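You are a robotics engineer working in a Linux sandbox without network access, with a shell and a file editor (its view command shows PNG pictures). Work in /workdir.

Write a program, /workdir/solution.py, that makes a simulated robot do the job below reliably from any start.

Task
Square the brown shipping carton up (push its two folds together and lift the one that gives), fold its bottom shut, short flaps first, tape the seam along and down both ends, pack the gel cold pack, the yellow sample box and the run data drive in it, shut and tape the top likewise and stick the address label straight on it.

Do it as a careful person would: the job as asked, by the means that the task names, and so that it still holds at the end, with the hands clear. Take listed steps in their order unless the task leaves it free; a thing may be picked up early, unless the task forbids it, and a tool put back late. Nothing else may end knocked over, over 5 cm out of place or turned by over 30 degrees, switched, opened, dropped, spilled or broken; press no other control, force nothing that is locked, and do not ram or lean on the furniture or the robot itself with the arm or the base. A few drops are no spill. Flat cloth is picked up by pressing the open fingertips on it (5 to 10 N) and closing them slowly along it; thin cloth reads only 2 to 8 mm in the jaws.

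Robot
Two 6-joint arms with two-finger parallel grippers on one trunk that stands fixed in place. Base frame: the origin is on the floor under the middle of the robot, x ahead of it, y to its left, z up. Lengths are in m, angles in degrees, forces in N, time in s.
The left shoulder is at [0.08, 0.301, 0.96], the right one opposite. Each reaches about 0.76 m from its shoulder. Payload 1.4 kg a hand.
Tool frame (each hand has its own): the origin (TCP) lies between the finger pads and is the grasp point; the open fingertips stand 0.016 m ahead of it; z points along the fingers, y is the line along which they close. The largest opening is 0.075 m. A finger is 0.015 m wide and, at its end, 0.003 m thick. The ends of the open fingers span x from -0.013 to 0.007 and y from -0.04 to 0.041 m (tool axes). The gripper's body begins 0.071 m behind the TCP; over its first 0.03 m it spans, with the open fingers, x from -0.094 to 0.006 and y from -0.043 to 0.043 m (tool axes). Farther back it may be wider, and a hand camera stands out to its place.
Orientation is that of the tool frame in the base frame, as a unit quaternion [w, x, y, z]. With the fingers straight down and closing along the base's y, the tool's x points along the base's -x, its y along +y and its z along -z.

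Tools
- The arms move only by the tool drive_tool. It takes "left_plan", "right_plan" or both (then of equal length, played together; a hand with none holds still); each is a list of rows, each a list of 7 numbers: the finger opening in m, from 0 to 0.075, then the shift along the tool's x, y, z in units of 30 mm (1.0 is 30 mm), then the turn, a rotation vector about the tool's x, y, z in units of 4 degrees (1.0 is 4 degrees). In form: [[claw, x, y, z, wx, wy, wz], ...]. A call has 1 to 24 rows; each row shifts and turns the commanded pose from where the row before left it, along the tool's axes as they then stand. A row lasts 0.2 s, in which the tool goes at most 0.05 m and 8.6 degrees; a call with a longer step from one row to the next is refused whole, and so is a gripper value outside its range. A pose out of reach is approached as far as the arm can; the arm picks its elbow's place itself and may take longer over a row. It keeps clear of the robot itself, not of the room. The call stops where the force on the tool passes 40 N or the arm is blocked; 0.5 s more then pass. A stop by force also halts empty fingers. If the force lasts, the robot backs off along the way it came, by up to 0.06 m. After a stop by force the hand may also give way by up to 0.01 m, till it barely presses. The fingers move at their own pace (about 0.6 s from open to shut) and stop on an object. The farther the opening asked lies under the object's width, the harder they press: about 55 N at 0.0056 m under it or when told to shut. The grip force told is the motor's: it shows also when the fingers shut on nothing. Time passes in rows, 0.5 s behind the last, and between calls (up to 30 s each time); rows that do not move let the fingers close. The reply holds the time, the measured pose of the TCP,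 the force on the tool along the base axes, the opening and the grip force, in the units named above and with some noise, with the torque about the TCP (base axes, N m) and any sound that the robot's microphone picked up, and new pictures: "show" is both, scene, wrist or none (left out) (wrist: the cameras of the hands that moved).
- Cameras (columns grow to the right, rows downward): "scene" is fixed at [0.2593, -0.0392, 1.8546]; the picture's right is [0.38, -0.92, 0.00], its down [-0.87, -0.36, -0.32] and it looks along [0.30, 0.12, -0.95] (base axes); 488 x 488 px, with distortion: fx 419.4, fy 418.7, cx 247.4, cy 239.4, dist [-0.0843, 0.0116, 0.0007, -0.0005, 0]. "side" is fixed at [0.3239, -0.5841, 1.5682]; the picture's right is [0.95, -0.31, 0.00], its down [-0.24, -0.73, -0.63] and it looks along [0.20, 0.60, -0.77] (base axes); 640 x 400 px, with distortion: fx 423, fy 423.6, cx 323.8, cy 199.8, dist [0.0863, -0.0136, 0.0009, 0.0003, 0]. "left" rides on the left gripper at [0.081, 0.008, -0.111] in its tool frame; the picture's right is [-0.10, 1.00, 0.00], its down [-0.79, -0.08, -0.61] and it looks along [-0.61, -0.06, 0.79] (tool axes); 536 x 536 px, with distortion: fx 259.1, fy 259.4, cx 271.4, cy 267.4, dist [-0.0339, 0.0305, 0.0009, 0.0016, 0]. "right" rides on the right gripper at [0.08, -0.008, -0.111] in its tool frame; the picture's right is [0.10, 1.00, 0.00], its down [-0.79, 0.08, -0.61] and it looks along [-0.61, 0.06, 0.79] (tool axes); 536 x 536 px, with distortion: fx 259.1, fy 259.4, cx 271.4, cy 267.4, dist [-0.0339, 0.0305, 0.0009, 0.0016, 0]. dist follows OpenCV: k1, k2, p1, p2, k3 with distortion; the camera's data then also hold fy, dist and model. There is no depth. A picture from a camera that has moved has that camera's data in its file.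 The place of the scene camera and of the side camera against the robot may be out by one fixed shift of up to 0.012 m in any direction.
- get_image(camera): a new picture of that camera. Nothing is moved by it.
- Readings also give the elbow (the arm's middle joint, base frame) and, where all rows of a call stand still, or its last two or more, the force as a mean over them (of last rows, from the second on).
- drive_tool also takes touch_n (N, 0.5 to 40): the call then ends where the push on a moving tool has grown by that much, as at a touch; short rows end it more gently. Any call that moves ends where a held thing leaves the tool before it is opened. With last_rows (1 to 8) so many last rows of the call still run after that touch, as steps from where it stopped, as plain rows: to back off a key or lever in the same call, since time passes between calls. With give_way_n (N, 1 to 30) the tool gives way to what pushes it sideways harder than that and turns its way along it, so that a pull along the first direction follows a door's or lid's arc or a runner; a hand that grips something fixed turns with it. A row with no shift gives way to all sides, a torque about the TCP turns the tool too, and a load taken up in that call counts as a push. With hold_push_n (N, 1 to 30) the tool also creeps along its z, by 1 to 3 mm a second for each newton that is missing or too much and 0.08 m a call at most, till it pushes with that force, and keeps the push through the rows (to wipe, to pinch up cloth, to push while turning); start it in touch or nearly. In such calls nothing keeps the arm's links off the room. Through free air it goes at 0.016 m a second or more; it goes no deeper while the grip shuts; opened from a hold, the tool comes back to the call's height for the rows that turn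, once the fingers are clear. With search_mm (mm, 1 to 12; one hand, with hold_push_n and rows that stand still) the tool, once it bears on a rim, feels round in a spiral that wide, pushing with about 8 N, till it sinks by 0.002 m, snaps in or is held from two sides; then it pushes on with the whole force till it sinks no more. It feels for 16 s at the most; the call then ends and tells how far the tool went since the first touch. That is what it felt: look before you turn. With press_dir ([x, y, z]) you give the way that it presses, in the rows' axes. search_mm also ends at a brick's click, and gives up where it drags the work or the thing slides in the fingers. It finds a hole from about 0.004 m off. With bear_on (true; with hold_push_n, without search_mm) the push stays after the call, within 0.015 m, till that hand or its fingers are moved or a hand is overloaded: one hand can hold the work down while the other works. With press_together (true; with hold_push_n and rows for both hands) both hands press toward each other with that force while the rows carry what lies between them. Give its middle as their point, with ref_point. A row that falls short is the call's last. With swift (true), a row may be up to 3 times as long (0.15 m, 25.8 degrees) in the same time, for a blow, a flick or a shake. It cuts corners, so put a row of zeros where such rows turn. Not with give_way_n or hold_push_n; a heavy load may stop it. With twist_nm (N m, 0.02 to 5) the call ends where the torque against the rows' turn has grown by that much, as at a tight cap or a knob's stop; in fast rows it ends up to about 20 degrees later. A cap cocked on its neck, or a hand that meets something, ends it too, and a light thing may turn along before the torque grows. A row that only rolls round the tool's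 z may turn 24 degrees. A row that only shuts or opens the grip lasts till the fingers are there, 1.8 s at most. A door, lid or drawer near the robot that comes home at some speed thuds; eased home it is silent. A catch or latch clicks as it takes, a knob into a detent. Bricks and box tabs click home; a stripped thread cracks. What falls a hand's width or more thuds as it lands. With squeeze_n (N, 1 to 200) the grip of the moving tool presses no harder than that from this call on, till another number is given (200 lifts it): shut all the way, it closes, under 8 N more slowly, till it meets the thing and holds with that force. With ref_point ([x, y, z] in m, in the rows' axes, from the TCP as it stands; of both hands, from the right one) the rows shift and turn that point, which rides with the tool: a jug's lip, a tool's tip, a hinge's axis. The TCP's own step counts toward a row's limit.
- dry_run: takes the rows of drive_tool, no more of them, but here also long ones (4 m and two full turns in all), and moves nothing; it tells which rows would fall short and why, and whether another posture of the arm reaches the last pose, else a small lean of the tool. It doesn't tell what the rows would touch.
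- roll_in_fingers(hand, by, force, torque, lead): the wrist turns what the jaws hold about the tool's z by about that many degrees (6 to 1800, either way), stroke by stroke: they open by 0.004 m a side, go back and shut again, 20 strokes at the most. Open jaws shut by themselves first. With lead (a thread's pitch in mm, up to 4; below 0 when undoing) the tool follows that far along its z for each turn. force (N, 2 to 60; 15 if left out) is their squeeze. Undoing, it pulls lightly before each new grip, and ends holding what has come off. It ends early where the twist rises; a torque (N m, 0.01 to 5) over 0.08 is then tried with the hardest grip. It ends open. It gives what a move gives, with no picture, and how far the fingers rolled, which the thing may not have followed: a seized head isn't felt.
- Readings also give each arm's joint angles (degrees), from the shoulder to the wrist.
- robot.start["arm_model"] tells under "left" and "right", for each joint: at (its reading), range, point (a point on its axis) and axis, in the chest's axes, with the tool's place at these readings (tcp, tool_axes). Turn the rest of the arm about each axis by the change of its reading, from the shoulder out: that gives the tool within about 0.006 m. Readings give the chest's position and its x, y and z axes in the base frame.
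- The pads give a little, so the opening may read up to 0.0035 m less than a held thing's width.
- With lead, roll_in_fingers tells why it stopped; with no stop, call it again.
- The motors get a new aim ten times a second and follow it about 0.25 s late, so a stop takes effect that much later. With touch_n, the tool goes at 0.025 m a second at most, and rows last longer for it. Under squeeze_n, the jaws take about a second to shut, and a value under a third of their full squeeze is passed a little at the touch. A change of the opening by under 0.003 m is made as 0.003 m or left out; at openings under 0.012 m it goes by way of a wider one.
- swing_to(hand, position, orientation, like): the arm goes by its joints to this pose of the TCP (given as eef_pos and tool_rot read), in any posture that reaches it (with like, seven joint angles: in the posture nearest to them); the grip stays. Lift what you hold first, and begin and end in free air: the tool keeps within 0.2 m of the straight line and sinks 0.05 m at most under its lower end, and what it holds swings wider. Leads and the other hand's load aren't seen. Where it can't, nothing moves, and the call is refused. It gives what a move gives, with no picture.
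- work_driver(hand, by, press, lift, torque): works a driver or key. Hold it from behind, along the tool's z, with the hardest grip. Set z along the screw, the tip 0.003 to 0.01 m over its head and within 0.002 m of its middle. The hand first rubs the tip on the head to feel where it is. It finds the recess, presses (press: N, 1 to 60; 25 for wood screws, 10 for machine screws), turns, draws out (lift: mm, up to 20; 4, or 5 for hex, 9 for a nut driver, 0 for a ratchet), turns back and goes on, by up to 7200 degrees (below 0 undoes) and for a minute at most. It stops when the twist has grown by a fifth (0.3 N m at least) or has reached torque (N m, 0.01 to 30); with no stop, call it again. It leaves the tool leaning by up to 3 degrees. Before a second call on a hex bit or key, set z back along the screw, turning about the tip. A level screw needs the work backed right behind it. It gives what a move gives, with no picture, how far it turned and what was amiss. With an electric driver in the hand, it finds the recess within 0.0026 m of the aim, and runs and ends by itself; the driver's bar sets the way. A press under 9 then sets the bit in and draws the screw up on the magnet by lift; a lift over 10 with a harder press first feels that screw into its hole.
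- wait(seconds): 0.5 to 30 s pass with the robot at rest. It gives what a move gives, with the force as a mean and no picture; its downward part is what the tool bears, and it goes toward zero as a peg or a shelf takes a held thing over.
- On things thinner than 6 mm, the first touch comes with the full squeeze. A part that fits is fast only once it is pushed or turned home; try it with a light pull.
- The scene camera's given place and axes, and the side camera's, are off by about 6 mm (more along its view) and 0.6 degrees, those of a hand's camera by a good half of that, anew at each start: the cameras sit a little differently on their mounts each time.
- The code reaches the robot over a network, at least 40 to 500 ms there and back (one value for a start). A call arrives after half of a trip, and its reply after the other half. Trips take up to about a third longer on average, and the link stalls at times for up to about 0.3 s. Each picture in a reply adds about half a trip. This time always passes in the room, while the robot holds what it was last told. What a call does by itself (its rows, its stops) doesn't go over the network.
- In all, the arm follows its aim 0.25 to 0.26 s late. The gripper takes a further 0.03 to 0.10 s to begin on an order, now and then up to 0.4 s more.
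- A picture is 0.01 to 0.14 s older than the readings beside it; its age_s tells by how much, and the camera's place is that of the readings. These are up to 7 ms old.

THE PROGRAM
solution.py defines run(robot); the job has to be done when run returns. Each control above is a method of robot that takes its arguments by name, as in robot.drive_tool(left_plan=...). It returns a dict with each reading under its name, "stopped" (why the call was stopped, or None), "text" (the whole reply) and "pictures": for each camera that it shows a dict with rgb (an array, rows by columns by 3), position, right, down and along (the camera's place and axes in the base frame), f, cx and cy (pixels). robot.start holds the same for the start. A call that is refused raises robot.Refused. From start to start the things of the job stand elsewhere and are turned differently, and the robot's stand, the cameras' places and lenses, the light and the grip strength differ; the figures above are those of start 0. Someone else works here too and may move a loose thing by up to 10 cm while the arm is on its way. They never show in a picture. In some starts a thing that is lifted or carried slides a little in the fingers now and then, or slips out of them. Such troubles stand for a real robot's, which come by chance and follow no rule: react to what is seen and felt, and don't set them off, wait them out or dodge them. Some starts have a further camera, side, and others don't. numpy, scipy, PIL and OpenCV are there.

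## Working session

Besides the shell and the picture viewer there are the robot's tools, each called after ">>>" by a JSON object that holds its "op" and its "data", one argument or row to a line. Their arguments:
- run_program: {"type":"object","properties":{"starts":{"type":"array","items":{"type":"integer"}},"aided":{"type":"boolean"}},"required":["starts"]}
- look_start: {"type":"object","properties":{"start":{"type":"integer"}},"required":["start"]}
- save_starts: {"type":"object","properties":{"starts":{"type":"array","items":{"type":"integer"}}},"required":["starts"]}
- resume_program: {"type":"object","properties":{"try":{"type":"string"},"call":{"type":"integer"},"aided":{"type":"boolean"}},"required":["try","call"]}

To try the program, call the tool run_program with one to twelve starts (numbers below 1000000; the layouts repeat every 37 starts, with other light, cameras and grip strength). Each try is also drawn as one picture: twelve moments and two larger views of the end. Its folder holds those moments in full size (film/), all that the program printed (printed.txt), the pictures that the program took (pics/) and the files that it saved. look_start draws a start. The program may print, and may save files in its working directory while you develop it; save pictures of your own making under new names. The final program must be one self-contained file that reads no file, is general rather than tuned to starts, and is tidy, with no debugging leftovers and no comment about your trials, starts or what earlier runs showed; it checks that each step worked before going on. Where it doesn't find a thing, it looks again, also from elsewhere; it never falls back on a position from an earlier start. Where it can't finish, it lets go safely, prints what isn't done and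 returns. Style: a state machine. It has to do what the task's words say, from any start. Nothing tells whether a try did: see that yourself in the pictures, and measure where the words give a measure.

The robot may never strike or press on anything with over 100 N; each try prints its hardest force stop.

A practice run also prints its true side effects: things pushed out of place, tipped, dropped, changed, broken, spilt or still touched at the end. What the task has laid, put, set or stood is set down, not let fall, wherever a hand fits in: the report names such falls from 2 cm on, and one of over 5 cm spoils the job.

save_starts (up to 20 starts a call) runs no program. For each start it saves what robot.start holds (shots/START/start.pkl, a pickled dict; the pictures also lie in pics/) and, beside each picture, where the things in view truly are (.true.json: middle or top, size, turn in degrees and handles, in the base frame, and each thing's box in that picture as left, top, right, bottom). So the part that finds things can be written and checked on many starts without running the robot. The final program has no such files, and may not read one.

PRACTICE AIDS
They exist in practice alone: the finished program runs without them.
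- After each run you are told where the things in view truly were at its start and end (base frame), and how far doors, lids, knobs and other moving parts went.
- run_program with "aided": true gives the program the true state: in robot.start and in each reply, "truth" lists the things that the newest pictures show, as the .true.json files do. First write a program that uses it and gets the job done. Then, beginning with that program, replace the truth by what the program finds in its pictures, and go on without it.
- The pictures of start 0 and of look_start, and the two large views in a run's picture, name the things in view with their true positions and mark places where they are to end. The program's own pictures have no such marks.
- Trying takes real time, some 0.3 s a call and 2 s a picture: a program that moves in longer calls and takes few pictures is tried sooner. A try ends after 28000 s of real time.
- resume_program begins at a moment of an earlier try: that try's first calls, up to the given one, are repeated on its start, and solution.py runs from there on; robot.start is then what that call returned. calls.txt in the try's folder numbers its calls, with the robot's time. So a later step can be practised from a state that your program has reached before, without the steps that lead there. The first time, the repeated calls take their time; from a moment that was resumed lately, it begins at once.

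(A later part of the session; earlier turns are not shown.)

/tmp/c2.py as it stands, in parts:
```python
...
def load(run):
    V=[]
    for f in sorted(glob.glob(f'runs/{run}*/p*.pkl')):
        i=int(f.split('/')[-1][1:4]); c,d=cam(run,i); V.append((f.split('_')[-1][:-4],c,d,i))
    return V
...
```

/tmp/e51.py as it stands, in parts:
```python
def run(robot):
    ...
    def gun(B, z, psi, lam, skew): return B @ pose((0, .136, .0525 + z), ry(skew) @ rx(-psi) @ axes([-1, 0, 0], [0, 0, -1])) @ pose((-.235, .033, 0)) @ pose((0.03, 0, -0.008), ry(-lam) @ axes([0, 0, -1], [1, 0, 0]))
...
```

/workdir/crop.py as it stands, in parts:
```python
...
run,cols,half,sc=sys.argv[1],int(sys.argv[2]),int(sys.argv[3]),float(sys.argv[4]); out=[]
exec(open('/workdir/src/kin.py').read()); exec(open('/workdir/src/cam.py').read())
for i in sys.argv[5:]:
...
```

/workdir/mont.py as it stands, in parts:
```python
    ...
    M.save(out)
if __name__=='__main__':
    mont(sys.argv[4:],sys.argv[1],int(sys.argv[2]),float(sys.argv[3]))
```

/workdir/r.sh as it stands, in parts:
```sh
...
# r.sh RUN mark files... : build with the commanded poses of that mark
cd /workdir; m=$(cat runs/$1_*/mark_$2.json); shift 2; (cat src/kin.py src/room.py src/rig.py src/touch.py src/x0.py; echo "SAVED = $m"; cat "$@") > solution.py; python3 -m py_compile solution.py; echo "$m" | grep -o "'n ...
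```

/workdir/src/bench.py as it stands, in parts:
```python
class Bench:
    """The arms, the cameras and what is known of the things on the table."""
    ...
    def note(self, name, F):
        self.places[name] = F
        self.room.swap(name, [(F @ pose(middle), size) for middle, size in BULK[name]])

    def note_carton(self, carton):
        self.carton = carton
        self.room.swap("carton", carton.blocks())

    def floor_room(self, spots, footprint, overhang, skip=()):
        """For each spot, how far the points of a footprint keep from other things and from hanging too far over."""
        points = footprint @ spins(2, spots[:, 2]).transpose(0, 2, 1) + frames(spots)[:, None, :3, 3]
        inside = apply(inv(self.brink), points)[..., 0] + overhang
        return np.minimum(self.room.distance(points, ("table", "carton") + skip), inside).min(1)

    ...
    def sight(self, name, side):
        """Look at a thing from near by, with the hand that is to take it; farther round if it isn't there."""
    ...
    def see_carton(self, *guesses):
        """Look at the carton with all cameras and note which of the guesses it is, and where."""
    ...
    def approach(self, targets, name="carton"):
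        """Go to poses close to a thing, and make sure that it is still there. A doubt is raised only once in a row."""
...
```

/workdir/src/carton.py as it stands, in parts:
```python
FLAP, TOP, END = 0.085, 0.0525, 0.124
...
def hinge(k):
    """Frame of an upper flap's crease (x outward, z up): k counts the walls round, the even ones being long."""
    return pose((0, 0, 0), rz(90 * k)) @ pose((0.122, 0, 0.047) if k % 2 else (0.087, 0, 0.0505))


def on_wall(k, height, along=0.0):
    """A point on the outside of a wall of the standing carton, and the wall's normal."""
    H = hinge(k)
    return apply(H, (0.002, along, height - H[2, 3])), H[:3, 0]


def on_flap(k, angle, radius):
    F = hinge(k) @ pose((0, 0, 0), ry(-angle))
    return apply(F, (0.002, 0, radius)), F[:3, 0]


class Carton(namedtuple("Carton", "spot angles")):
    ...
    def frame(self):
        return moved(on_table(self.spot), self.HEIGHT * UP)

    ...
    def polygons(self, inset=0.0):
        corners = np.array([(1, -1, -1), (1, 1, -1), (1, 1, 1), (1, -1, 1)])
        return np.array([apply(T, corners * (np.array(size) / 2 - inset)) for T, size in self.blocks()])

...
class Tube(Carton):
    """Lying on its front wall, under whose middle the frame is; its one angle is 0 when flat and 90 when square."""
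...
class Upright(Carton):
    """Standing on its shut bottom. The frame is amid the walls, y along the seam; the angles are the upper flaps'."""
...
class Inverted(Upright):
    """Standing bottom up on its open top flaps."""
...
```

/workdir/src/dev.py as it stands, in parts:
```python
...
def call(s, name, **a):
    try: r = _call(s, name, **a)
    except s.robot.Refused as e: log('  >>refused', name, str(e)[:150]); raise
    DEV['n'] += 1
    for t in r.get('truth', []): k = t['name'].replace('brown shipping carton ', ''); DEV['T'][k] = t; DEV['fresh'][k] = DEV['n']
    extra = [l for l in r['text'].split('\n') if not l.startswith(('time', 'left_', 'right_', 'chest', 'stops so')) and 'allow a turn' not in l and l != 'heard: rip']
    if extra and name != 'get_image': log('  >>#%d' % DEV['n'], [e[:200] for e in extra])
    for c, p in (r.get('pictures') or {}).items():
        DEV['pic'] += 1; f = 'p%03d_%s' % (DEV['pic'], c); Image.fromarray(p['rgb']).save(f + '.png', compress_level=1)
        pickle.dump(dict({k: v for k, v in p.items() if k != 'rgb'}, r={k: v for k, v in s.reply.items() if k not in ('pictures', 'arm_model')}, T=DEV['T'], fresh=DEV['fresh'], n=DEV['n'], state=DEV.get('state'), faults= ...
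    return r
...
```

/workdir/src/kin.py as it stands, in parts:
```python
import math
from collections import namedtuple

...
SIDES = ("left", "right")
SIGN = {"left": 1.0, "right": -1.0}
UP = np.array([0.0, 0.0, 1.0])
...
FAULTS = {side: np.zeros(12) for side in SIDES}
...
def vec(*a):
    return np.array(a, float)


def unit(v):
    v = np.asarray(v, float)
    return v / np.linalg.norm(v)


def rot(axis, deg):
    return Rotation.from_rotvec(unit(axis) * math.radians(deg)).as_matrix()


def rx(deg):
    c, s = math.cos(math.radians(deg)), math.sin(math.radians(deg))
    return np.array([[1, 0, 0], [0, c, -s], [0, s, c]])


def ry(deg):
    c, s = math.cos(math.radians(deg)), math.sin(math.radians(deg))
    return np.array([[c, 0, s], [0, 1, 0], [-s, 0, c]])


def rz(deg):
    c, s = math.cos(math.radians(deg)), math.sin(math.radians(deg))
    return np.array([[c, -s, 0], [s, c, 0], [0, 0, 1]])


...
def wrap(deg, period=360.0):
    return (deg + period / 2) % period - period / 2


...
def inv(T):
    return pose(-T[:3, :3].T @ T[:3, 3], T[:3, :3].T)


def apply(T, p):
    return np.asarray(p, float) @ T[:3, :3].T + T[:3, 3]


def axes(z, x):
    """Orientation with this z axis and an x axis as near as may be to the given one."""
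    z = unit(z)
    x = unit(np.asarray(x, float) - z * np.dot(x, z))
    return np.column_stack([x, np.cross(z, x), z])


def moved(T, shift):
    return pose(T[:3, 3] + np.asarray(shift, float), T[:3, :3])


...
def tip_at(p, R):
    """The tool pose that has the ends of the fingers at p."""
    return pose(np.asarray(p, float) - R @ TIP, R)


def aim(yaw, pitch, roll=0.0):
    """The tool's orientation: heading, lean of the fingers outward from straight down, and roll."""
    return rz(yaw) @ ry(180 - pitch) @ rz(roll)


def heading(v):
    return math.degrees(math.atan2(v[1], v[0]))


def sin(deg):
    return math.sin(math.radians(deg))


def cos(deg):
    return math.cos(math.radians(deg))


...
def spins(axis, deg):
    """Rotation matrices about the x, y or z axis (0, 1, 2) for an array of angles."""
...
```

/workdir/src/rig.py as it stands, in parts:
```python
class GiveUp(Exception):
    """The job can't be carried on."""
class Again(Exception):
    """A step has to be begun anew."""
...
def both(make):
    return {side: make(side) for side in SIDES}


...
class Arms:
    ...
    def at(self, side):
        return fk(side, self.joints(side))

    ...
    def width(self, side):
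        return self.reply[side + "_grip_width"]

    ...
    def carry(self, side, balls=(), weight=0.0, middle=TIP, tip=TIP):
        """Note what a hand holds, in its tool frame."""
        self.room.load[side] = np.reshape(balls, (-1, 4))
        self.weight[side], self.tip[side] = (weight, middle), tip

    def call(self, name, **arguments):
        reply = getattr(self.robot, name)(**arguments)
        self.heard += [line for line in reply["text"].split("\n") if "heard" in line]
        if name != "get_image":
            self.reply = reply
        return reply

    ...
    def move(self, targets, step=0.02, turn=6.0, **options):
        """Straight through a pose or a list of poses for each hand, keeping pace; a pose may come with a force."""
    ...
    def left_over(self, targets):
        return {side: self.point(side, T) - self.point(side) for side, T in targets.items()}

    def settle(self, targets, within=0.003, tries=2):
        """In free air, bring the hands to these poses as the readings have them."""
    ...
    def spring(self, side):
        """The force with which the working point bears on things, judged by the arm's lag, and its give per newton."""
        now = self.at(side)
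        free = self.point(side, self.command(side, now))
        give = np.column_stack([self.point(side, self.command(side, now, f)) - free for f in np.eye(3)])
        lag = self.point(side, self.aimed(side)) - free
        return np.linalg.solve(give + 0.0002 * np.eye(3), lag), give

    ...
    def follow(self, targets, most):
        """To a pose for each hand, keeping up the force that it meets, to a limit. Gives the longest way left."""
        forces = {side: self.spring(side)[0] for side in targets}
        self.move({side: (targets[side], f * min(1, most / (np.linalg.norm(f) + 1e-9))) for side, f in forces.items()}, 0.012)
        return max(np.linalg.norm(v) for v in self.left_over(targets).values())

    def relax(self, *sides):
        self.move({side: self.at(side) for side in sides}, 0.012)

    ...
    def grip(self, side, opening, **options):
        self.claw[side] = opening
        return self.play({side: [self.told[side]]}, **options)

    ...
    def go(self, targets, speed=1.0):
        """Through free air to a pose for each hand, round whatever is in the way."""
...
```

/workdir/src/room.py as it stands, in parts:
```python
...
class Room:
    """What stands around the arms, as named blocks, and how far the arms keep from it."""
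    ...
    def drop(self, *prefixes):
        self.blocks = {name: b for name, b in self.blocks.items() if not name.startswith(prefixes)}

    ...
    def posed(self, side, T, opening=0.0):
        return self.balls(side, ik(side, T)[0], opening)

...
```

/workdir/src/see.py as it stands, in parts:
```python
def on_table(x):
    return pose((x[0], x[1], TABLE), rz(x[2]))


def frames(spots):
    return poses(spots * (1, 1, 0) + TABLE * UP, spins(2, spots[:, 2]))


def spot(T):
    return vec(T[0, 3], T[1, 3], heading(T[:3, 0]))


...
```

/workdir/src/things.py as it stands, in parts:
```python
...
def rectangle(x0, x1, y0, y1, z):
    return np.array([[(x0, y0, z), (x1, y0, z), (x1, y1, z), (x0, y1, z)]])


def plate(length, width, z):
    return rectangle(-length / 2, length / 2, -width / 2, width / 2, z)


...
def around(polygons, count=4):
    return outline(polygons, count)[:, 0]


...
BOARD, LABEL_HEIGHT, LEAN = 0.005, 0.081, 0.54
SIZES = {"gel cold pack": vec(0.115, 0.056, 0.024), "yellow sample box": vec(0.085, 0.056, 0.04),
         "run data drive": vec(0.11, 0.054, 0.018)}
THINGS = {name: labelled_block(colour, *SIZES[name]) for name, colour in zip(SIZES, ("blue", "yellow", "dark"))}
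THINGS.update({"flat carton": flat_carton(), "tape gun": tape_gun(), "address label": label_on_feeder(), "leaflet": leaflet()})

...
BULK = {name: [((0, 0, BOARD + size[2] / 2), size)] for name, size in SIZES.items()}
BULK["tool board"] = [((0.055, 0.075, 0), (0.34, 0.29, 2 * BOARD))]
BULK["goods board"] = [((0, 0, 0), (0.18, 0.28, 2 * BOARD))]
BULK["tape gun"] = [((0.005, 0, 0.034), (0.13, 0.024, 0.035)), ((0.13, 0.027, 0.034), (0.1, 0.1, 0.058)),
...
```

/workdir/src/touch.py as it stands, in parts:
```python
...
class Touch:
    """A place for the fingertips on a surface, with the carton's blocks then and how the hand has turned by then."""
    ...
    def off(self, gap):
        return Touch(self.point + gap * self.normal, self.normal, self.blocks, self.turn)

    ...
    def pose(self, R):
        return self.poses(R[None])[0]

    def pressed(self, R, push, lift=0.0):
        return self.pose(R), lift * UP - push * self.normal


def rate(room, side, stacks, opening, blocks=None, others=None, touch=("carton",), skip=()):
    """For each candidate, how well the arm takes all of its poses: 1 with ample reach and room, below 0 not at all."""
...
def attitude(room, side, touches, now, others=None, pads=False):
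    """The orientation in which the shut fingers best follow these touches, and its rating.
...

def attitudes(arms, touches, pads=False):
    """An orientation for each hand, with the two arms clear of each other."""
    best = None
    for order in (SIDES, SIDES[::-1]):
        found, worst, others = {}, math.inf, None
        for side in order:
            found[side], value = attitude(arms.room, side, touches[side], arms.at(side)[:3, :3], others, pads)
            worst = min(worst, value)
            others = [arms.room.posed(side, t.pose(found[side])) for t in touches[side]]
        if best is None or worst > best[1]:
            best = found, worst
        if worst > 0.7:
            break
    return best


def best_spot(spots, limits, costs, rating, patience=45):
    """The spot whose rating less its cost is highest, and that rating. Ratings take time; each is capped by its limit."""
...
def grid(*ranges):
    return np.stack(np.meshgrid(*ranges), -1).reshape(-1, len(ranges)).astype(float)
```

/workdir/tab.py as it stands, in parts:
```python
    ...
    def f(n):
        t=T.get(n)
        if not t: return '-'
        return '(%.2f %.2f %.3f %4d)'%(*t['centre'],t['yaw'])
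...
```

```bash
cd /workdir && python3 - <<'E'
s=open('src/touch.py').read()
s=s.replace('''def attitudes(arms, touches, pads=False):
    """An orientation for each hand, with the two arms clear of each other."""''','''def attitudes(arms, touches, pads=()):
    """An orientation for each hand, with the two arms clear of each other, and their rating."""''').replace("others, pads)\n            worst","others, side in pads)\n            worst")
open('src/touch.py','w').write(s)
E
cat > src/shaper.py <<'E'


def stations(headings):
    return grid(np.arange(0.33, 0.57, 0.01), np.arange(-0.14, 0.27, 0.01), headings)


def needs(value, what):
    log('rating', what, value) #D
    if value < -0.3:
        raise GiveUp("the arms can't reach to " + what)


class Mover:
    """Moves the carton between two fingertips."""

    def __init__(self, bench):
        self.bench, self.arms = bench, bench.arms

    def plan(self, grips, goal, lift=0.0, land=0.0):
        """Rating of a move to a spot by way of a lift, and each hand's pose with its push at a share of the way."""
        carton = self.bench.carton

        def touch(side, share, height):
            (point, normal), way = grips[side], share * (goal - carton.spot)
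            F = moved(carton._replace(spot=carton.spot + way).frame, height * UP)
            blocks = [(F @ pose(point - END * normal), (0.3, 2 * END, 0.3))] if land else carton.blocks(F)
            return Touch(apply(F, point), F[:3, :3] @ normal, blocks, rz(way[2]))

        R, value = attitudes(self.arms, both(lambda side: [touch(side, 0, 0).off(0.025), touch(side, 0, 0), touch(side, 0.5, lift),
                                                           touch(side, 1, land), touch(side, 1, land).off(0.025)]), SIDES)
        return value, lambda side, share, height, push=0.0, gap=0.0: touch(side, share, height).off(gap).pressed(R[side], push, 0.6 * (height > 0))

    def convey(self, grips, goal, push, lift=0.0, land=0.0):
        """With a height to land at, the carton is given time to swing round the fingertips."""
        arms, (value, hand) = self.arms, self.plan(grips, goal, lift, land)
        needs(value, "move the carton")
        arms.claw = both(lambda side: 0.0)
        self.bench.approach(both(lambda side: hand(side, 0, 0, gap=0.03)[0]))
        arms.settle(both(lambda side: hand(side, 0, 0, gap=0.014)[0]))
        arms.move(both(lambda side: [hand(side, 0, 0), hand(side, 0, 0, push)]), 0.008)
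        arms.move(both(lambda side: [hand(side, share, lift, push) for share in np.linspace(0, 1, 6)]), 0.009, 3)
        self.bench.peek('conveyed') #D
        ends = both(lambda side: hand(side, 1, land, push))
        if land:
            arms.hold(2.5)
        if lift:
            arms.move(both(lambda side: hand(side, 1, land - 0.004, push)), 0.008)
        else:
            for _ in range(3):
                arms.move({side: (T, f + np.cross(unit(f), np.cross(arms.spring(side)[0], unit(f)))) for side, (T, f) in ends.items()}, 0.008)
        self.bench.peek('landed') #D
        arms.move(both(lambda side: [hand(side, 1, land), hand(side, 1, land, gap=0.03)]), 0.008)

    def station(self, rating, headings, limits=None, skip=()):
        """The spot, free and not far off, at which the standing carton is rated best."""
        spots = stations(headings)
        free = self.bench.floor_room(spots, around(plate(0.185, 0.255, 0), 6), 0.035, skip) / 0.015
        spots, free = spots[free > min(0, free.max() - 0.5)], free[free > min(0, free.max() - 0.5)]
        costs = np.linalg.norm((spots - self.bench.carton.spot) / (1.5, 1.5, 400), axis=1)
        goal, value = best_spot(spots, free if limits is None else np.minimum(free, limits(spots)), costs, rating)
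        log('station', goal, value) #D
        return goal, value

    def bring(self, rating, headings, limits=None, skip=()):
        """Move the standing carton to a station unless it is nearly as well placed already."""
        goal, best = self.station(rating, headings, limits, skip)
        for _ in range(4):
            carton = self.bench.carton
            if rating(carton.spot) > min(best, 0.8) - 0.3 and apply(inv(self.bench.brink), carton.polygons())[..., 0].min() > -0.05:
                return
            self.hop(goal)
            self.bench.see_carton()

    def hop(self, goal):
        """Take the standing carton by its short or its long walls as far toward a spot as the arms can follow."""
        carton, lift = self.bench.carton, 0.015 if self.bench.carton.LEGS else 0.0
        hops = [(both(lambda side: on_wall(walls[side], 0.015)), carton.spot + share * (goal - carton.spot), share)
                for walls in (SHORT, LONG) for share in (1, 0.8, 0.6, 0.4, 0.2)]
        grips, goal, _ = max(hops, key=lambda hop: 3 * min(self.plan(*hop[:2], lift)[0], 0.5) + hop[2])
        self.convey(grips, goal, 6.5, lift)
        self.bench.note_carton(carton._replace(spot=goal))

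    def swing(self, grips, lift, land, shape, rating):
        """Lift the carton by its short walls so that it swings into another stance, and set it down at a station."""
        goal, _ = self.station(lambda x: min(rating(shape(x, (0,) * 4)), self.plan(grips, x, lift, land)[0]), range(-10, 41, 5))
        self.convey(grips, goal, 6, lift, land)
        self.bench.note_carton(shape(goal, (0,) * 4))


class Squarer:
    """Opens the flat carton into a square tube."""

    SHIFT = 0.16
    SQUEEZE = ((9, 0), (18, 0.003), (25, 0.006), (25, 0.014), (22, 0.024), (18, 0.04), (13, 0.06), (9, 0.09), (5, 0.12))
    DRAG = {"left": (vec(-0.03, 0.05, 0.009), UP), "right": (vec(-0.03, -0.2, 0.011), UP)}

    def __init__(self, bench, mover):
        self.bench, self.arms, self.mover = bench, bench.arms, mover

    @staticmethod
    def finger(side, y, z, lean):
        return tip_at((0, y, z), rx(-SIGN[side] * lean) @ ry(172))

    def arc(self, side, angle):
        """The right hand turns its wall up while the left one pushes the carton along under it."""
        shift = np.interp(angle, (48, 110), (0, self.SHIFT))
        if side == "left":
            return self.finger(side, 0.125 - shift, 0.001, max(10, angle - 62))
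        return self.finger(side, -0.121 - 0.16 * cos(angle) - shift, 0.16 * sin(angle), 0.4 * angle - 5)

    def opened(self, x):
        return Tube(spot(on_table(x) @ pose((0, -self.SHIFT, 0))), (58,))

    def ratings(self, spots):
        """How well the hands get at both folds of the flat carton at each spot."""
        keys = {"left": [self.finger("left", 0.137, 0, 10), self.arc("left", 85), self.arc("left", 122)],
                "right": [self.finger("right", -0.307, 0, -5), self.arc("right", 55), self.arc("right", 122)]}
        values = [rate(self.bench.room, side, [frames(spots) @ T for T in keys[side]], 0.0, touch=(), skip=("table", "carton"))
                  for side in SIDES]
        free = self.bench.floor_room(spots, around(rectangle(-0.137, 0.137, -0.29, 0.12, 0), 8), 0.05)
        return np.min([*values, free / 0.015], 0)

    def make_room(self):
        spots, here = stations(range(-24, 25, 4)), self.bench.carton.spot
        goal, best = best_spot(spots, self.ratings(spots), np.linalg.norm((spots - here) / (0.8, 0.8, 200), axis=1),
                               lambda x: self.plan_bend(self.opened(x))[0])
        log('flat to', here, goal, best) #D
        for _ in range(3):
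            here = self.bench.carton.spot
            if min(self.ratings(here[None])[0], self.plan_bend(self.opened(here))[0]) > min(best, 0.8) - 0.3:
                return
            self.mover.convey(self.DRAG, goal, 10)
            self.bench.note_carton(Tube(goal, (2,)))
            self.bench.see_carton()

    def open(self, vigour):
        """Push the two folds together, lift the right one, and turn its wall past upright."""
        arms, F, flat = self.arms, self.bench.carton.frame, self.bench.carton

        def hand(side, T, inward=0.0, down=0.0):
            return F @ T, F[:3, :3] @ vec(0, -SIGN[side] * inward, -down)

        def beside(z, down=0.0):
            return {"left": hand("left", self.finger("left", 0.135, z, 10), 0, down),
                    "right": hand("right", self.finger("right", -0.305, z, -5), 0, down)}

        arms.claw = both(lambda side: 0.0)
        self.bench.approach({side: T for side, (T, _) in beside(0.08).items()})
        arms.settle({side: T for side, (T, _) in beside(0.03).items()})
        arms.move(beside(0, 3), 0.006)
        for force, z in self.SQUEEZE:
            y = -0.123 - math.sqrt(0.17 ** 2 - (z + 0.006) ** 2)
            arms.move({"left": hand("left", self.finger("left", 0.123, 0, 10), 0.9 * force * vigour, 6),
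                       "right": hand("right", self.finger("right", y, z, 200 * z - 5), force * vigour, -0.5 if z else 2)}, 0.01, 2)
            self.bench.peek((force, z), False) #D
        if np.linalg.norm(arms.point("left") - arms.point("right")) < 0.4:
            for angles in ((55, 70, 85, 100), (110, 122)):
                arms.move({"left": [hand("left", self.arc("left", a), 3, 1) for a in angles],
                           "right": [hand("right", self.arc("right", a), 2) for a in angles]}, 0.01, 4)
                self.bench.peek(angles) #D
            back = [self.finger("right", -0.13 - 0.15 * cos(a) - self.SHIFT, 0.15 * sin(a), 44) for a in (105, 90, 70, 55)]
            arms.move({"right": [F @ T for T in (*back, self.finger("right", -0.43, 0.19, 30))]}, 0.012)
            arms.move({"left": [F @ self.finger("left", 0, 0.02, 55), F @ self.finger("left", 0.03, 0.12, 30)]})
            self.bench.note_carton(self.opened(flat.spot))
        else:
            arms.move({"right": [F @ self.finger("right", -0.288, 0.05, 5), F @ self.finger("right", -0.295, 0.005, -5)]}, 0.01)
            arms.move({side: [beside(0.01)[side], beside(0.08)[side]] for side in SIDES}, 0.012)
        return self.bench.see_carton(self.opened(flat.spot), flat, flat._replace(angles=(25,)))

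    def plan_bend(self, tube):
        """The left hand pins the front wall by its flap; the right one pushes the right wall over."""
        def touch(side, angle):
            bent, normal = tube._replace(angles=(angle,)), vec(0, -sin(angle), -cos(angle))
            if side == "left":
                return bent.touch(vec(-0.113, 0.01, 0.004), UP)
            point = vec(0, -0.121 - 0.14 * cos(angle), 0.002 + 0.14 * sin(angle)) + 0.002 * normal
            return bent.touch(point, normal, rot(tube.frame[:3, 0], -0.4 * (angle - 90)))

        start = tube.angles[0]
        R, value = attitudes(self.arms, both(lambda side: [touch(side, start).off(0.025), touch(side, start), touch(side, 135)]), ("left",))
        return value, lambda side, angle, push=0.0, gap=0.0: touch(side, angle).off(gap).pressed(R[side], push)

    def bend(self):
        """Bend the walls' creases well past square, so that they spring back to it."""
        arms, start = self.arms, self.bench.carton.angles[0]
        value, hand = self.plan_bend(self.bench.carton)
        needs(value, "square the carton")
        arms.claw = both(lambda side: 0.0)
        self.bench.approach(both(lambda side: hand(side, start, gap=0.03)[0]))
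        arms.settle({"left": hand("left", start, gap=0.015)[0]})
        arms.move({"left": [hand("left", start), hand("left", start, 10)]}, 0.01)
        arms.move({"right": [hand("right", angle, 3) for angle in np.linspace(start, 145, 7)]}, 0.012)
        arms.hold(np.interp(start, (70, 85), (4, 1.5)))
        self.bench.peek('bent') #D
        arms.move({"right": [hand("right", angle, gap=0.015) for angle in (135, 120, 105, 90, 75)]}, 0.015)
        arms.move({"left": [hand("left", start), hand("left", start, gap=0.03)]}, 0.012)
        self.bench.note_carton(self.bench.carton._replace(angles=(85,)))
        return self.bench.see_carton()


class Folder:
    """Folds two opposite flaps at once, so that the pushes on the carton cancel."""

    SET = 0.585

    def __init__(self, bench):
        self.bench, self.arms = bench, bench.arms

    @staticmethod
    def folded(box, walls, angle):
        return box._replace(angles=[angle if k in walls.values() else a for k, a in enumerate(box.angles)])

    def plan(self, box, walls):
        def touch(side, angle):
            radius = np.interp(angle, (0, 30, 90, 130), (0.066, 0.063, 0.06, 0.05))
            turn = rot((box.frame @ hinge(walls[side]))[:3, 1], -0.4 * min(angle, 120))
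            return self.folded(box, walls, angle).touch(*on_flap(walls[side], angle, radius), turn)

        angles = (0, 62, 125) if walls is SHORT else (0, 45, 90)
        R, value = attitudes(self.arms, both(lambda side: [touch(side, 0).off(0.025)] + [touch(side, a) for a in angles]))
        return value, lambda angle, gap=0.0: both(lambda side: touch(side, angle).off(gap).pose(R[side]))

    def fold(self, walls, end):
        """Bend the flaps to an angle or till they resist. Gives the angle that both have reached."""
        arms, box = self.arms, self.bench.carton
        value, hands = self.plan(box, walls)
        needs(value, "fold the flaps")
        start = min(box.angles[k] for k in walls.values())
        arms.claw = both(lambda side: 0.0)
        self.bench.approach(hands(start, 0.03))
        arms.settle(hands(start, 0.012))
        for angle in np.linspace(start, end, 2 + int((end - start) / 12))[1:]:
            if not any(arms.follow(hands(angle), 16) < within for within in (0.011, 0.011, 0.014, 0.02)):
                break
            self.bench.peek(round(angle), False) #D
        self.bench.peek('folded') #D
        tips = [apply(inv(box.frame @ hinge(k)), arms.point(side)) for side, k in walls.items()]
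        reached = np.mean([heading((z, -x)) for x, _, z in tips]) + 5
        way = [hands(a, 0.005) for a in np.linspace(reached, self.SET * reached, 4)] + [hands(self.SET * reached, 0.035)]
        arms.move(both(lambda side: [stage[side] for stage in way]))
        self.bench.note_carton(self.folded(box, walls, self.SET * reached))
        log('reached', reached) #D
        return reached
E
cat > src/taper.py <<'E'


# In the frame of the gun's handle: balls that fill the gun, its roller, and two ways to hold it. The hand reaches
# the gun where it lies only the natural way, and can point it down only when holding it the other way round.
GUN_BALLS = np.array([(-0.045, 0, 0, 0.022), (0, 0, 0, 0.02), (0.05, 0, 0, 0.025), (0.19, -0.008, 0, 0.032),
                      (0.228, -0.028, 0.011, 0.019), (0.228, -0.028, -0.011, 0.019)]
                     + [(0.13 + 0.025 * cos(a), 0.027 + 0.025 * sin(a), 0, 0.033) for a in range(0, 360, 72)])
ROLLER, ROLLER_RADIUS = vec(0.236, -0.033, 0), 0.012
NATURAL = pose((0.012, 0, -0.008), axes((0, 0, -1), (-1, 0, 0)))
REVERSED = pose((0.03, 0, -0.008), axes((0, 0, -1), (1, 0, 0)))


class Gun:
    """Takes the tape gun up and lays it down with the right hand."""

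    LEANS = (0, 7, -7, 14, -14, 20, -20)

    def __init__(self, bench):
        self.bench, self.arms, self.room = bench, bench.arms, bench.room
        self.home = self.park = self.grasp = None

    @staticmethod
    def hold(F, grasp, lean):
        return F @ pose((0, 0, 0.034 + abs(sin(lean)) * (0.08 if lean < 0 else 0.03)), rx(lean)) @ grasp

    def ratings(self, F, grasp):
        """For each lean of the hand, how well it gets at the gun in each of these frames."""
        stacks = [[pose(z * UP) @ self.hold(F, grasp, lean) for z in (0, 0.07)] for lean in self.LEANS]
        return np.array([rate(self.room, "right", stack, 0.05, touch=(), skip=("table", "tape gun", "tool board")) - abs(lean) / 60
                         for stack, lean in zip(stacks, self.LEANS)])

    def find_park(self):
        """A place on the tool board, far from the work, where the gun can be held both ways."""
        board = self.bench.places["tool board"]
        spots = grid(np.arange(0, 0.21, 0.012), np.arange(-0.07, 0.22, 0.012), np.r_[-110:-35:6, 50:125:6])
        shape = np.array([(x + r * cos(a), y + r * sin(a), 0) for x, y, _, r in GUN_BALLS for a in range(0, 360, 60)])
        left = (shape @ spins(2, spots[:, 2]).transpose(0, 2, 1))[..., 1].max(1) + spots[:, 1]
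        spots = np.array([spot(board @ F) for F in frames(spots)])
        value = np.min([self.ratings(frames(spots), grasp).max(0) for grasp in (NATURAL, REVERSED)], 0)
        value = np.minimum(value, self.bench.floor_room(spots, shape, 0, ("tape gun", "tool board")) / 0.015)
        best = np.argmax(value - 4 * np.maximum(left - 0.2, 0))
        log('park', spots[best], value[best], left[best]) #D
        self.home, self.park = self.bench.places["tape gun"], on_table(spots[best])

    def take(self, grasp):
        arms, F = self.arms, self.bench.sight("tape gun", "right")
        ratings = self.ratings(F[None], grasp)
        needs(ratings.max(), "take the tape gun")
        T = F @ pose((0, 0, 0.034), rx(self.LEANS[ratings.argmax()])) @ grasp
        arms.claw["right"] = 0.05
        self.bench.approach({"right": moved(T, 0.07 * UP)}, "tape gun")
        arms.settle({"right": moved(T, 0.045 * UP)})
        arms.settle({"right": T})
        arms.grip("right", 0.0, squeeze_n=200)
        log('gun width', arms.width('right')) #D
        if not self.in_hand():
            arms.grip("right", 0.05)
            arms.move({"right": moved(T, 0.07 * UP)})
            raise Again("the tape gun wasn't gripped")
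        back, self.grasp = inv(grasp), grasp
        self.room.drop("tape gun")
        arms.carry("right", np.column_stack([apply(back, GUN_BALLS[:, :3]), GUN_BALLS[:, 3]]), 4.3,
                   apply(back, (0.11, 0.005, 0)), apply(back, ROLLER))
        arms.move({"right": moved(T, 0.08 * UP)}, 0.012)

    def in_hand(self):
        return 0.016 < self.arms.width("right") < 0.03

    def lay(self, F):
        arms = self.arms
        T = self.hold(F, self.grasp, self.LEANS[self.ratings(F[None], self.grasp).argmax()])
        arms.go({"right": moved(T, 0.08 * UP)}, 0.7)
        arms.settle({"right": moved(T, 0.025 * UP)}, 0.005)
        arms.move({"right": moved(T, -0.004 * UP)}, 0.006)
        self.let_go()
        self.bench.note("tape gun", F)

    def let_go(self):
        arms, self.grasp = self.arms, None
        arms.carry("right")
        arms.trim["right"] = np.zeros(6)
        arms.relax("right")
        arms.grip("right", 0.05)
        arms.move({"right": moved(arms.at("right"), 0.07 * UP)})


class Taper:
    """Lays one strip from the right end wall over the seam and down the left one, the left hand holding the carton."""

    WALL, DOWN, PRESS = END + ROLLER_RADIUS, -0.058, 5.0
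    FIRST = [(tilt, 0) for tilt in (-30, -18, -7)]
    LAST = [(60, 0), (54, 0), (54, 6), (54, 12)]
    RISE = [(-WALL - 0.015, DOWN), (-WALL, 0.014), (-0.05, 0.012)]
    FALL = [(0.12, 0.012), (WALL + 0.005, 0.014), (WALL, DOWN)]

    def __init__(self, bench, gun):
        self.bench, self.arms, self.room, self.gun = bench, bench.arms, bench.room, gun

    @staticmethod
    def gun_at(B, y, z, tilt, skew):
        """The tool pose that has the roller so far along the seam and so high over the top."""
        return B @ pose((0, y, TOP + z), ry(skew) @ rx(-tilt) @ axes((-1, 0, 0), (0, 0, -1))) @ pose(-ROLLER) @ REVERSED

    def armed(self):
        """The room as it is with the gun in the hand."""
        room = Room()
        room.blocks = self.room.blocks
        room.drop("tape gun", "carton")
        room.load["right"] = np.column_stack([apply(inv(REVERSED), GUN_BALLS[:, :3]), GUN_BALLS[:, 3]])
        return room

    def reach(self, B, path, leans):
        """For each way to lean the gun, how well it follows a path in each of these frames of the carton."""
        return np.array([rate(self.armed(), "right", [self.gun_at(B, *point, *lean) for point in path], 0.022, skip=("table",)) - 0.05 * i
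                         for i, lean in enumerate(leans)])

    def limits(self, spots):
        B = frames(spots) @ pose(self.bench.carton.HEIGHT * UP)
        return np.minimum(self.reach(B, self.RISE, self.FIRST).max(0), self.reach(B, self.FALL, self.LAST).max(0))

    def plan(self, box):
        """Rating, the gun's leans at both ends, the left hand's pose on both flaps, and its touch beside the seam."""
        room, B, box = self.armed(), box.frame, box._replace(angles=(90,) * 4)
        values, leans, guns = [], [], []
        for path, options in ((self.RISE, self.FIRST), (self.FALL, self.LAST)):
            ratings = self.reach(B[None], path, options)
            values.append(ratings.max())
            leans.append(np.array(options[ratings.argmax()], float))
            guns.append([room.posed("right", self.gun_at(B, *point, *leans[-1]), 0.022) for point in path])
        options = grid((0.08, 0.05, 0.02), range(-15, 61, 15), (-20, 0, 20), (0, 180))
        clamps = np.array([B @ tip_at((0, y, TOP + 0.003), aim(yaw - 90, pitch, roll)) for y, pitch, yaw, roll in options])
        ratings = rate(room, "left", [pose(0.09 * UP) @ clamps, clamps, clamps], 0.07, [box.blocks()] * 3, guns[0])
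        clamp = np.argmax(ratings + options[:, 0] - np.abs(options[:, 1] - 15) / 400 - np.abs(options[:, 2]) / 200)
        touches = [box.touch(vec(0.066, y, TOP), UP) for y in (-0.02, -0.08)]
        stays = [(*attitude(room, "left", [touch] * 3, clamps[clamp][:3, :3], guns[1], True), touch) for touch in touches]
        R, value, touch = max(stays, key=lambda stay: stay[1])
        return min(*values, ratings[clamp], value), leans, clamps[clamp], (touch, R)

    def tape(self):
        """Gives on which of the three faces the tape was heard to run."""
        arms, box, B = self.arms, self.bench.carton, self.bench.carton.frame
        value, (first, last), clamp, (stay, R) = self.plan(box)
        needs(value, "tape the carton")
        along = B[:3, 1]
        arms.claw["left"] = 0.07
        self.bench.approach({"left": moved(clamp, 0.09 * UP), "right": self.gun_at(B, -self.WALL - 0.025, self.DOWN, *first)})
        self.shut(clamp)
        self.bench.note_carton(box._replace(angles=(90,) * 4))
        ran = [self.roll([(-self.WALL, z, *first) for z in (self.DOWN, -0.035, -0.012)], along)]
        self.skip([(-self.WALL - 0.004, 0.0, *first), (-self.WALL - 0.002, 0.017, *first), (-0.118, 0.017, *first)])
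        ran.append(self.roll([(y, 0.012, *first) for y in (-0.118, -0.09, -0.06)], -UP))
        arms.move({"left": [clamp, moved(clamp, 0.04 * UP)]})
        arms.claw["left"] = 0.0
        arms.go({"left": stay.off(0.025).pose(R)}, 0.7)
        arms.move({"left": [stay.pose(R), stay.pressed(R, 10)]}, 0.01)
        ran[-1] &= self.roll([(-0.06 + 0.178 * t, 0.012, *(first + (last * (1, 0.5) - first) * t)) for t in np.linspace(0, 1, 7)], -UP)
        self.skip([(0.125, 0.017, *last), (self.WALL + 0.005, 0.012, *last), (self.WALL + 0.005, -0.012, *last)])
        ran.append(self.roll([(self.WALL, z, *last) for z in (-0.012, -0.035, self.DOWN)], -along))
        self.skip([(self.WALL + 0.02, -0.04, *last), (self.WALL + 0.025, 0.06, *last)])
        arms.move({"left": [stay.pose(R), stay.off(0.04).pose(R)]}, 0.012)
        log('ran', ran) #D
        return ran

    def shut(self, clamp):
        """Press both long flaps down with the open fingers of the left hand."""
        for height in (0.07, 0.05, 0.035, 0.02, 0.005, -0.006, -0.006, -0.006):
            self.arms.follow({"left": moved(clamp, height * UP)}, 22)
            self.bench.peek(height, height < 0) #D
        if self.arms.left_over({"left": clamp})["left"][2] < -0.015:
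            self.arms.move({"left": moved(clamp, 0.09 * UP)})
            raise Again("the long flaps wouldn't shut")

    def roll(self, path, way):
        """Press the roller on a face and run it along a path."""
        arms, B = self.arms, self.bench.carton.frame
        arms.heard.clear()
        for point in [path[0], *path, path[-1]]:
            arms.push({"right": self.gun_at(B, *point)}, {"right": way}, self.PRESS, self.PRESS)
            self.bench.peek('roll %s %d' % (np.round(point[:3], 3), len(arms.heard))) #D
        arms.push({"right": self.gun_at(B, *path[-1])}, {"right": way}, 0, 0)
        return any("rip" in sound for sound in arms.heard)

    def skip(self, path):
        """Take the roller along a path without pressing."""
        stages = [self.gun_at(self.bench.carton.frame, *point) for point in path]
        self.arms.move({"right": stages}, 0.01)
        self.arms.settle({"right": stages[-1]}, 0.004, 1)
        self.bench.peek('skip %s' % np.round(path[-1], 3)) #D
E
cat > src/job.py <<'E'


class Job:
    """The state machine: each state does one step, checks it, and names the next state."""

    def __init__(self, robot):
        self.bench = bench = Bench(robot)
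        self.arms, self.mover, self.folder, self.gun = bench.arms, Mover(bench), Folder(bench), Gun(bench)
        self.squarer, self.taper = Squarer(bench, self.mover), Taper(bench, self.gun)
        self.visits = Counter()

    def survey(self):
        self.bench.survey()
        return "square"

    def square(self):
        angle = self.bench.carton.angles[0]
        if angle < 30:
            self.squarer.make_room()
            self.squarer.open(min(1.3, 0.9 + 0.1 * self.visits["square"]))
        elif angle < 84:
            self.squarer.bend()
        else:
            return "stand_up"
        return "square"

    def stand_up(self):
        lean = 0.086 * vec(0, -cos(self.bench.carton.angles[0]), sin(self.bench.carton.angles[0]))
        grips = both(lambda side: (vec(-0.03, SIGN[side] * END, 0.002) + lean, vec(0, SIGN[side], 0)))
        self.mover.swing(grips, 0.12, Inverted.HEIGHT + 0.03 - 0.088, Inverted, lambda box: self.folder.plan(box, SHORT)[0])
        standing = self.bench.carton
        return "short_flaps" if isinstance(self.bench.see_carton(standing, Tube(standing.spot, (90,))), Inverted) else "square"

    def short_flaps(self):
        box = self.bench.carton
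        self.mover.bring(lambda x: self.folder.plan(box._replace(spot=x), SHORT)[0], range(-10, 41, 5))
        reached = self.folder.fold(SHORT, 148 if box.LEGS else 122)
        self.bench.see_carton()
        return "long_flaps" if reached > 112 else "short_flaps"

    def long_flaps(self):
        box = self.bench.carton
        self.mover.bring(lambda x: min(self.taper.plan(box._replace(spot=x))[0], self.folder.plan(box._replace(spot=x), LONG)[0]),
                         range(42, 82, 3), self.taper.limits)
        reached = self.folder.fold(LONG, 90)
        self.bench.see_carton()
        return "turn_gun" if reached > 70 else "short_flaps"

    def turn_gun(self):
        if self.gun.park is None:
            self.gun.find_park()
        if self.gun.ratings(self.bench.places["tape gun"][None], REVERSED).max() < 0:
            self.gun.take(NATURAL)
            self.gun.lay(self.gun.park)
        return "take_gun"

    def take_gun(self):
        self.gun.take(REVERSED)
        return "tape"

    def tape(self):
        self.taper.tape()
        return "park_gun"

    def park_gun(self):
        self.gun.lay(self.gun.park)
        return "turn_over" if self.bench.see_carton().LEGS else "done"

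    def turn_over(self):
        box, grips = self.bench.carton, both(lambda side: on_wall(SHORT[side], -0.033, -SIGN[side] * 0.007))
        land = Upright.HEIGHT - Inverted.HEIGHT + 2 * 0.033
        self.mover.bring(lambda x: self.mover.plan(grips, x, 0.08, land, box._replace(spot=x))[0], range(10, 46, 5))
        self.mover.swing(grips, 0.08, land, Upright, lambda box: self.folder.plan(box, SHORT)[0])
        self.bench.see_carton()
        return "done"

    def step(self, state):
        self.visits[state] += 1
        if self.visits[state] > 8:
            raise GiveUp("the step %s didn't succeed" % state)
        try:
            return getattr(self, state)()
        except Again as reason:
            log('!! again', str(reason)) #D
            if self.bench.carton is not None and self.gun.grasp is None:
                self.bench.see_carton()
            return state
E
python3 - <<'E'
s=open('/workdir/src/shaper.py').read()
s=s.replace("def plan(self, grips, goal, lift=0.0, land=0.0):","def plan(self, grips, goal, lift=0.0, land=0.0, carton=None):").replace('''way."""
        carton = self.bench.carton
''','''way."""
        carton = carton or self.bench.carton
''')
open('/workdir/src/shaper.py','w').write(s)
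s=open('/workdir/src/kin.py').read().replace("import namedtuple","import Counter, namedtuple"); open('/workdir/src/kin.py','w').write(s)
s=open('/workdir/src/dev.py').read().replace("DEV['job'].eyes.mount","DEV['job'].bench.eyes.mount")
s+='''
def true_carton():
    """(description, frame of the wall centre with x toward the top flaps)"""
    T = DEV['T']; f = lambda n: round(T[n]['now']) if n in T and DEV['fresh'][n] > DEV['n'] - 5 else None
    if 'back wall' not in T: return []
    c = T['brown shipping carton']; i = T.get('inside'); o = ['wall', f('back wall') and 180 - f('back wall')]
    if c['centre'][2] < 0.76: o = ['front', vec(*c['centre'][:2], wrap(c['yaw'] + 90, 180))] + o
    elif i: o = ['in', vec(*i['top'], wrap(i['yaw'] + 90 - 30, 180) + 30), 'tilt', c.get('tilt')] + o
    for e in ('bottom', 'top'):
        a = [f('%s %s flap' % (n, e)) for n in ('left', 'right', 'front', 'back')]
        if any(a): o += [e[0], a]
    return o
def told_carton(s, c, share): log('SEE', 'p%d' % DEV['pic'], type(c).__name__, c.spot, np.round(c.angles), round(float(share), 2), '|', *true_carton())
def peek(s, tag, picture=True):
    a, B = s.arms, s.carton.frame
    if not DEV.get('peek') or DEV['state'] not in DEV['peek']: return
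    if picture: a.call('get_image', camera=s.eyes.fixed[-1])
    log('  ', tag, *[x for k in SIDES for x in (k[0], (apply(inv(B), a.point(k)) * 1000).round(), (B[:3, :3].T @ a.spring(k)[0]).round())], *(['p%d' % DEV['pic']] + true_carton() if picture else []))
Bench.told_carton, Bench.peek = told_carton, peek
def parts(job): return dict(job=job, bench=job.bench, arms=job.arms, room=job.bench.room, eyes=job.bench.eyes, **{k: v for k, v in vars(job).items() if k in ('gun', 'packer', 'labeller', 'taper')})
def plain(v): return not (hasattr(v, '__dict__') and not isinstance(v, (dict, tuple)))
def snapshot(job):
    d = {n: {k: (('@', type(v).__name__, tuple(v)) if isinstance(v, Carton) else v) for k, v in vars(o).items() if plain(v) and k not in ('reply', 'robot')} for n, o in parts(job).items()}
    return pickle.dumps((d, FAULTS, {k: v for k, v in DEV.items() if k in ('n', 'pic', 'T', 'fresh', 'state')}))
def restore(job, data):
    d, faults, dev = pickle.loads(data); FAULTS.update(faults); DEV.update(dev)
    for n, o in parts(job).items():
        for k, v in d.get(n, {}).items(): setattr(o, k, globals()[v[1]](*v[2]) if isinstance(v, tuple) and len(v) == 3 and isinstance(v[0], str) else v)
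    return dev['state']
def dev_run(robot, saved=None, stop=(), peek=(), first=None):
    DEV['job'] = job = Job(robot); state = 'survey'; t0 = time.time()
    if saved: state = restore(job, zlib.decompress(base64.b64decode(saved)))
    state = first or state; DEV['peek'] = peek
    try:
        while state != 'done':
            DEV['state'] = state; open('s%04d_%s.pk' % (DEV['n'], state), 'wb').write(snapshot(job))
            log('STATE', state, '#%d' % DEV['n'], 'sim', round(job.arms.reply['time']), 'real', round(time.time() - t0), 'cpu', round(time.process_time()))
            if state in stop: break
            state = job.step(state)
    except Exception: log('!! END', traceback.format_exc()[-500:])
    log('END', state, '#%d' % DEV['n'], 'real', round(time.time() - t0))
'''
open('/workdir/src/dev.py','w').write(s)
E
echo "kin.py cam.py room.py rig.py touch.py see.py things.py carton.py eyes.py bench.py shaper.py taper.py job.py" > src/order
cat > d.sh <<'E'
#!/bin/bash
# d.sh [-r RUN@CALL] "python kwargs for dev_run"
cd /workdir; S=None
if [ "$1" = -r ]; then S=$(python3 -c "
import glob,zlib,base64;r,n='$2'.split('@');print(repr(base64.b64encode(zlib.compress(open(sorted(glob.glob('runs/%s*/s%04d_*.pk'%(r,int(n))),key=__import__('os').path.getmtime)[-1],'rb').read())).decode()))"); shift 2; fi
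printf '\ndef run(robot): dev_run(robot, %s, %s)\n' "$S" "$1" > /tmp/run.py; ./b.sh $2 /tmp/run.py
E
chmod +x d.sh
sed -i "s/^for f in ('kin'.*$/for f in open('\/workdir\/src\/order').read().split(): exec(compile(open('\/workdir\/src\/'+f).read(),f,'exec'))/" lib.py
cat > plan.py <<'E'
"""offline: all plans for a layout"""
exec(open('/workdir/lib.py').read())
import sys,time
from multiprocessing import Pool
L=pickle.load(open('/workdir/layouts.pkl','rb')); L[22]['leaflet']=vec(.565,.21,8); L[33]['leaflet']=vec(.625,.13,0); L[34]['leaflet']=vec(.62,.1,4)
def setup(i):
    class R: start=start(0)
    job=Job(R); b=job.bench; b.room.drop('unseen'); l=L[i]
    for n in l:
        if n!='flat carton': b.note(n,on_table(l[n]))
    b.note('tool board',b.places['address label']); b.note('goods board',b.places['yellow sample box']); b.brink=on_table((l['address label'][0]-.18,0,0)); b.note_carton(Tube(np.array(l['flat carton']),(2,)))
    return job
def one(i):
    global log
    o=[]; job=setup(i); b=job.bench; t0=time.time(); f=lambda x:'%.2f %.2f %d'%tuple(x)
    def log(*a):
        if a[0] in('station','park'): o.append('%s(%s)=%.1f'%(a[0][0],f(a[1]),a[2]))
        if a[0]=='flat to': o.append('F(%s)=%.1f'%(f(a[2]-a[1]),a[3]))
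    def convey(grips,goal,push,lift=0,land=0): o.append('%s%.1f'%('S' if abs(grips['left'][1][1])>.5 else 'L' if abs(grips['left'][1][0])>.5 else 'D',job.mover.plan(grips,goal,lift,land)[0]))
    def fold(w,e): b.note_carton(job.folder.folded(b.carton,w,e*.585)); o.append('|'); return e
    job.mover.convey=convey; b.see_carton=lambda *g:b.carton; job.folder.fold=fold
    job.squarer.make_room(); b.note_carton(job.squarer.opened(b.carton.spot)._replace(angles=(90,))); job.stand_up(); job.short_flaps(); job.long_flaps()
    o.append('g%.1f'%job.gun.ratings(b.places['tape gun'][None],NATURAL).max()); job.gun.find_park(); b.note('tape gun',job.gun.park); b.note_carton(b.carton._replace(angles=(90,)*4))
    job.turn_over(); job.short_flaps(); job.long_flaps()
    return '%d '%i+' '.join(o).replace('0.','.').replace('1.0','1')+' %ds'%(time.time()-t0)
if __name__=='__main__':
    with Pool(2) as p:
        for r in p.imap(one,[int(a) for a in sys.argv[1:]] or range(37)): print(r,flush=True)
E
export OMP_NUM_THREADS=1; time python3 plan.py 0 3 23 22
```

```text
0 F(-.02 .00 -10)=.7 D1 s(.50 .04 0)=1 S1 s(.50 .04 0)=1 | s(.50 .02 60)=.2 S.5 | g.1 p(.56 -.21 -57)=.2 s(.50 .04 35)=.8 L1 s(.48 .04 20)=.8 S1 s(.48 .04 20)=.8 | s(.51 .02 63)=.7 S.5 L1 | 37s
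3 F(.00 .04 0)=.7 D1 s(.49 .05 0)=1 S1 s(.49 .05 0)=1 | s(.38 .02 57)=.9 S1 | g1 p(.55 -.40 -108)=1 s(.38 .02 45)=.8 s(.36 .05 35)=.5 S.5 s(.36 .05 35)=.5 | s(.42 .05 72)=.9 S.7 | 80s
23 F(.09 .01 0)=-.1 D1 s(.41 -.06 -10)=.8 S1 s(.41 -.06 -10)=.8 | s(.37 -.10 51)=.9 S1 | g1 p(.48 -.55 -114)=1 s(.37 -.09 45)=.8 s(.37 -.04 25)=.5 S.7 s(.37 -.03 15)=.6 | s(.38 -.09 51)=.9 S.9 | 77s
22 F(.04 .03 12)=.0 D.6 s(.45 .09 15)=.8 S1 s(.45 .09 15)=.8 | s(.41 .07 72)=.9 S.5 | g1 p(.56 -.32 -99)=1 s(.41 .09 45)=1 S.7 s(.40 .13 35)=.6 S1 s(.39 .15 35)=.7 | s(.40 .06 66)=-1.1 S1 | 79s
real	2m40.589s
user	4m30.783s
sys	0m1.179s
```

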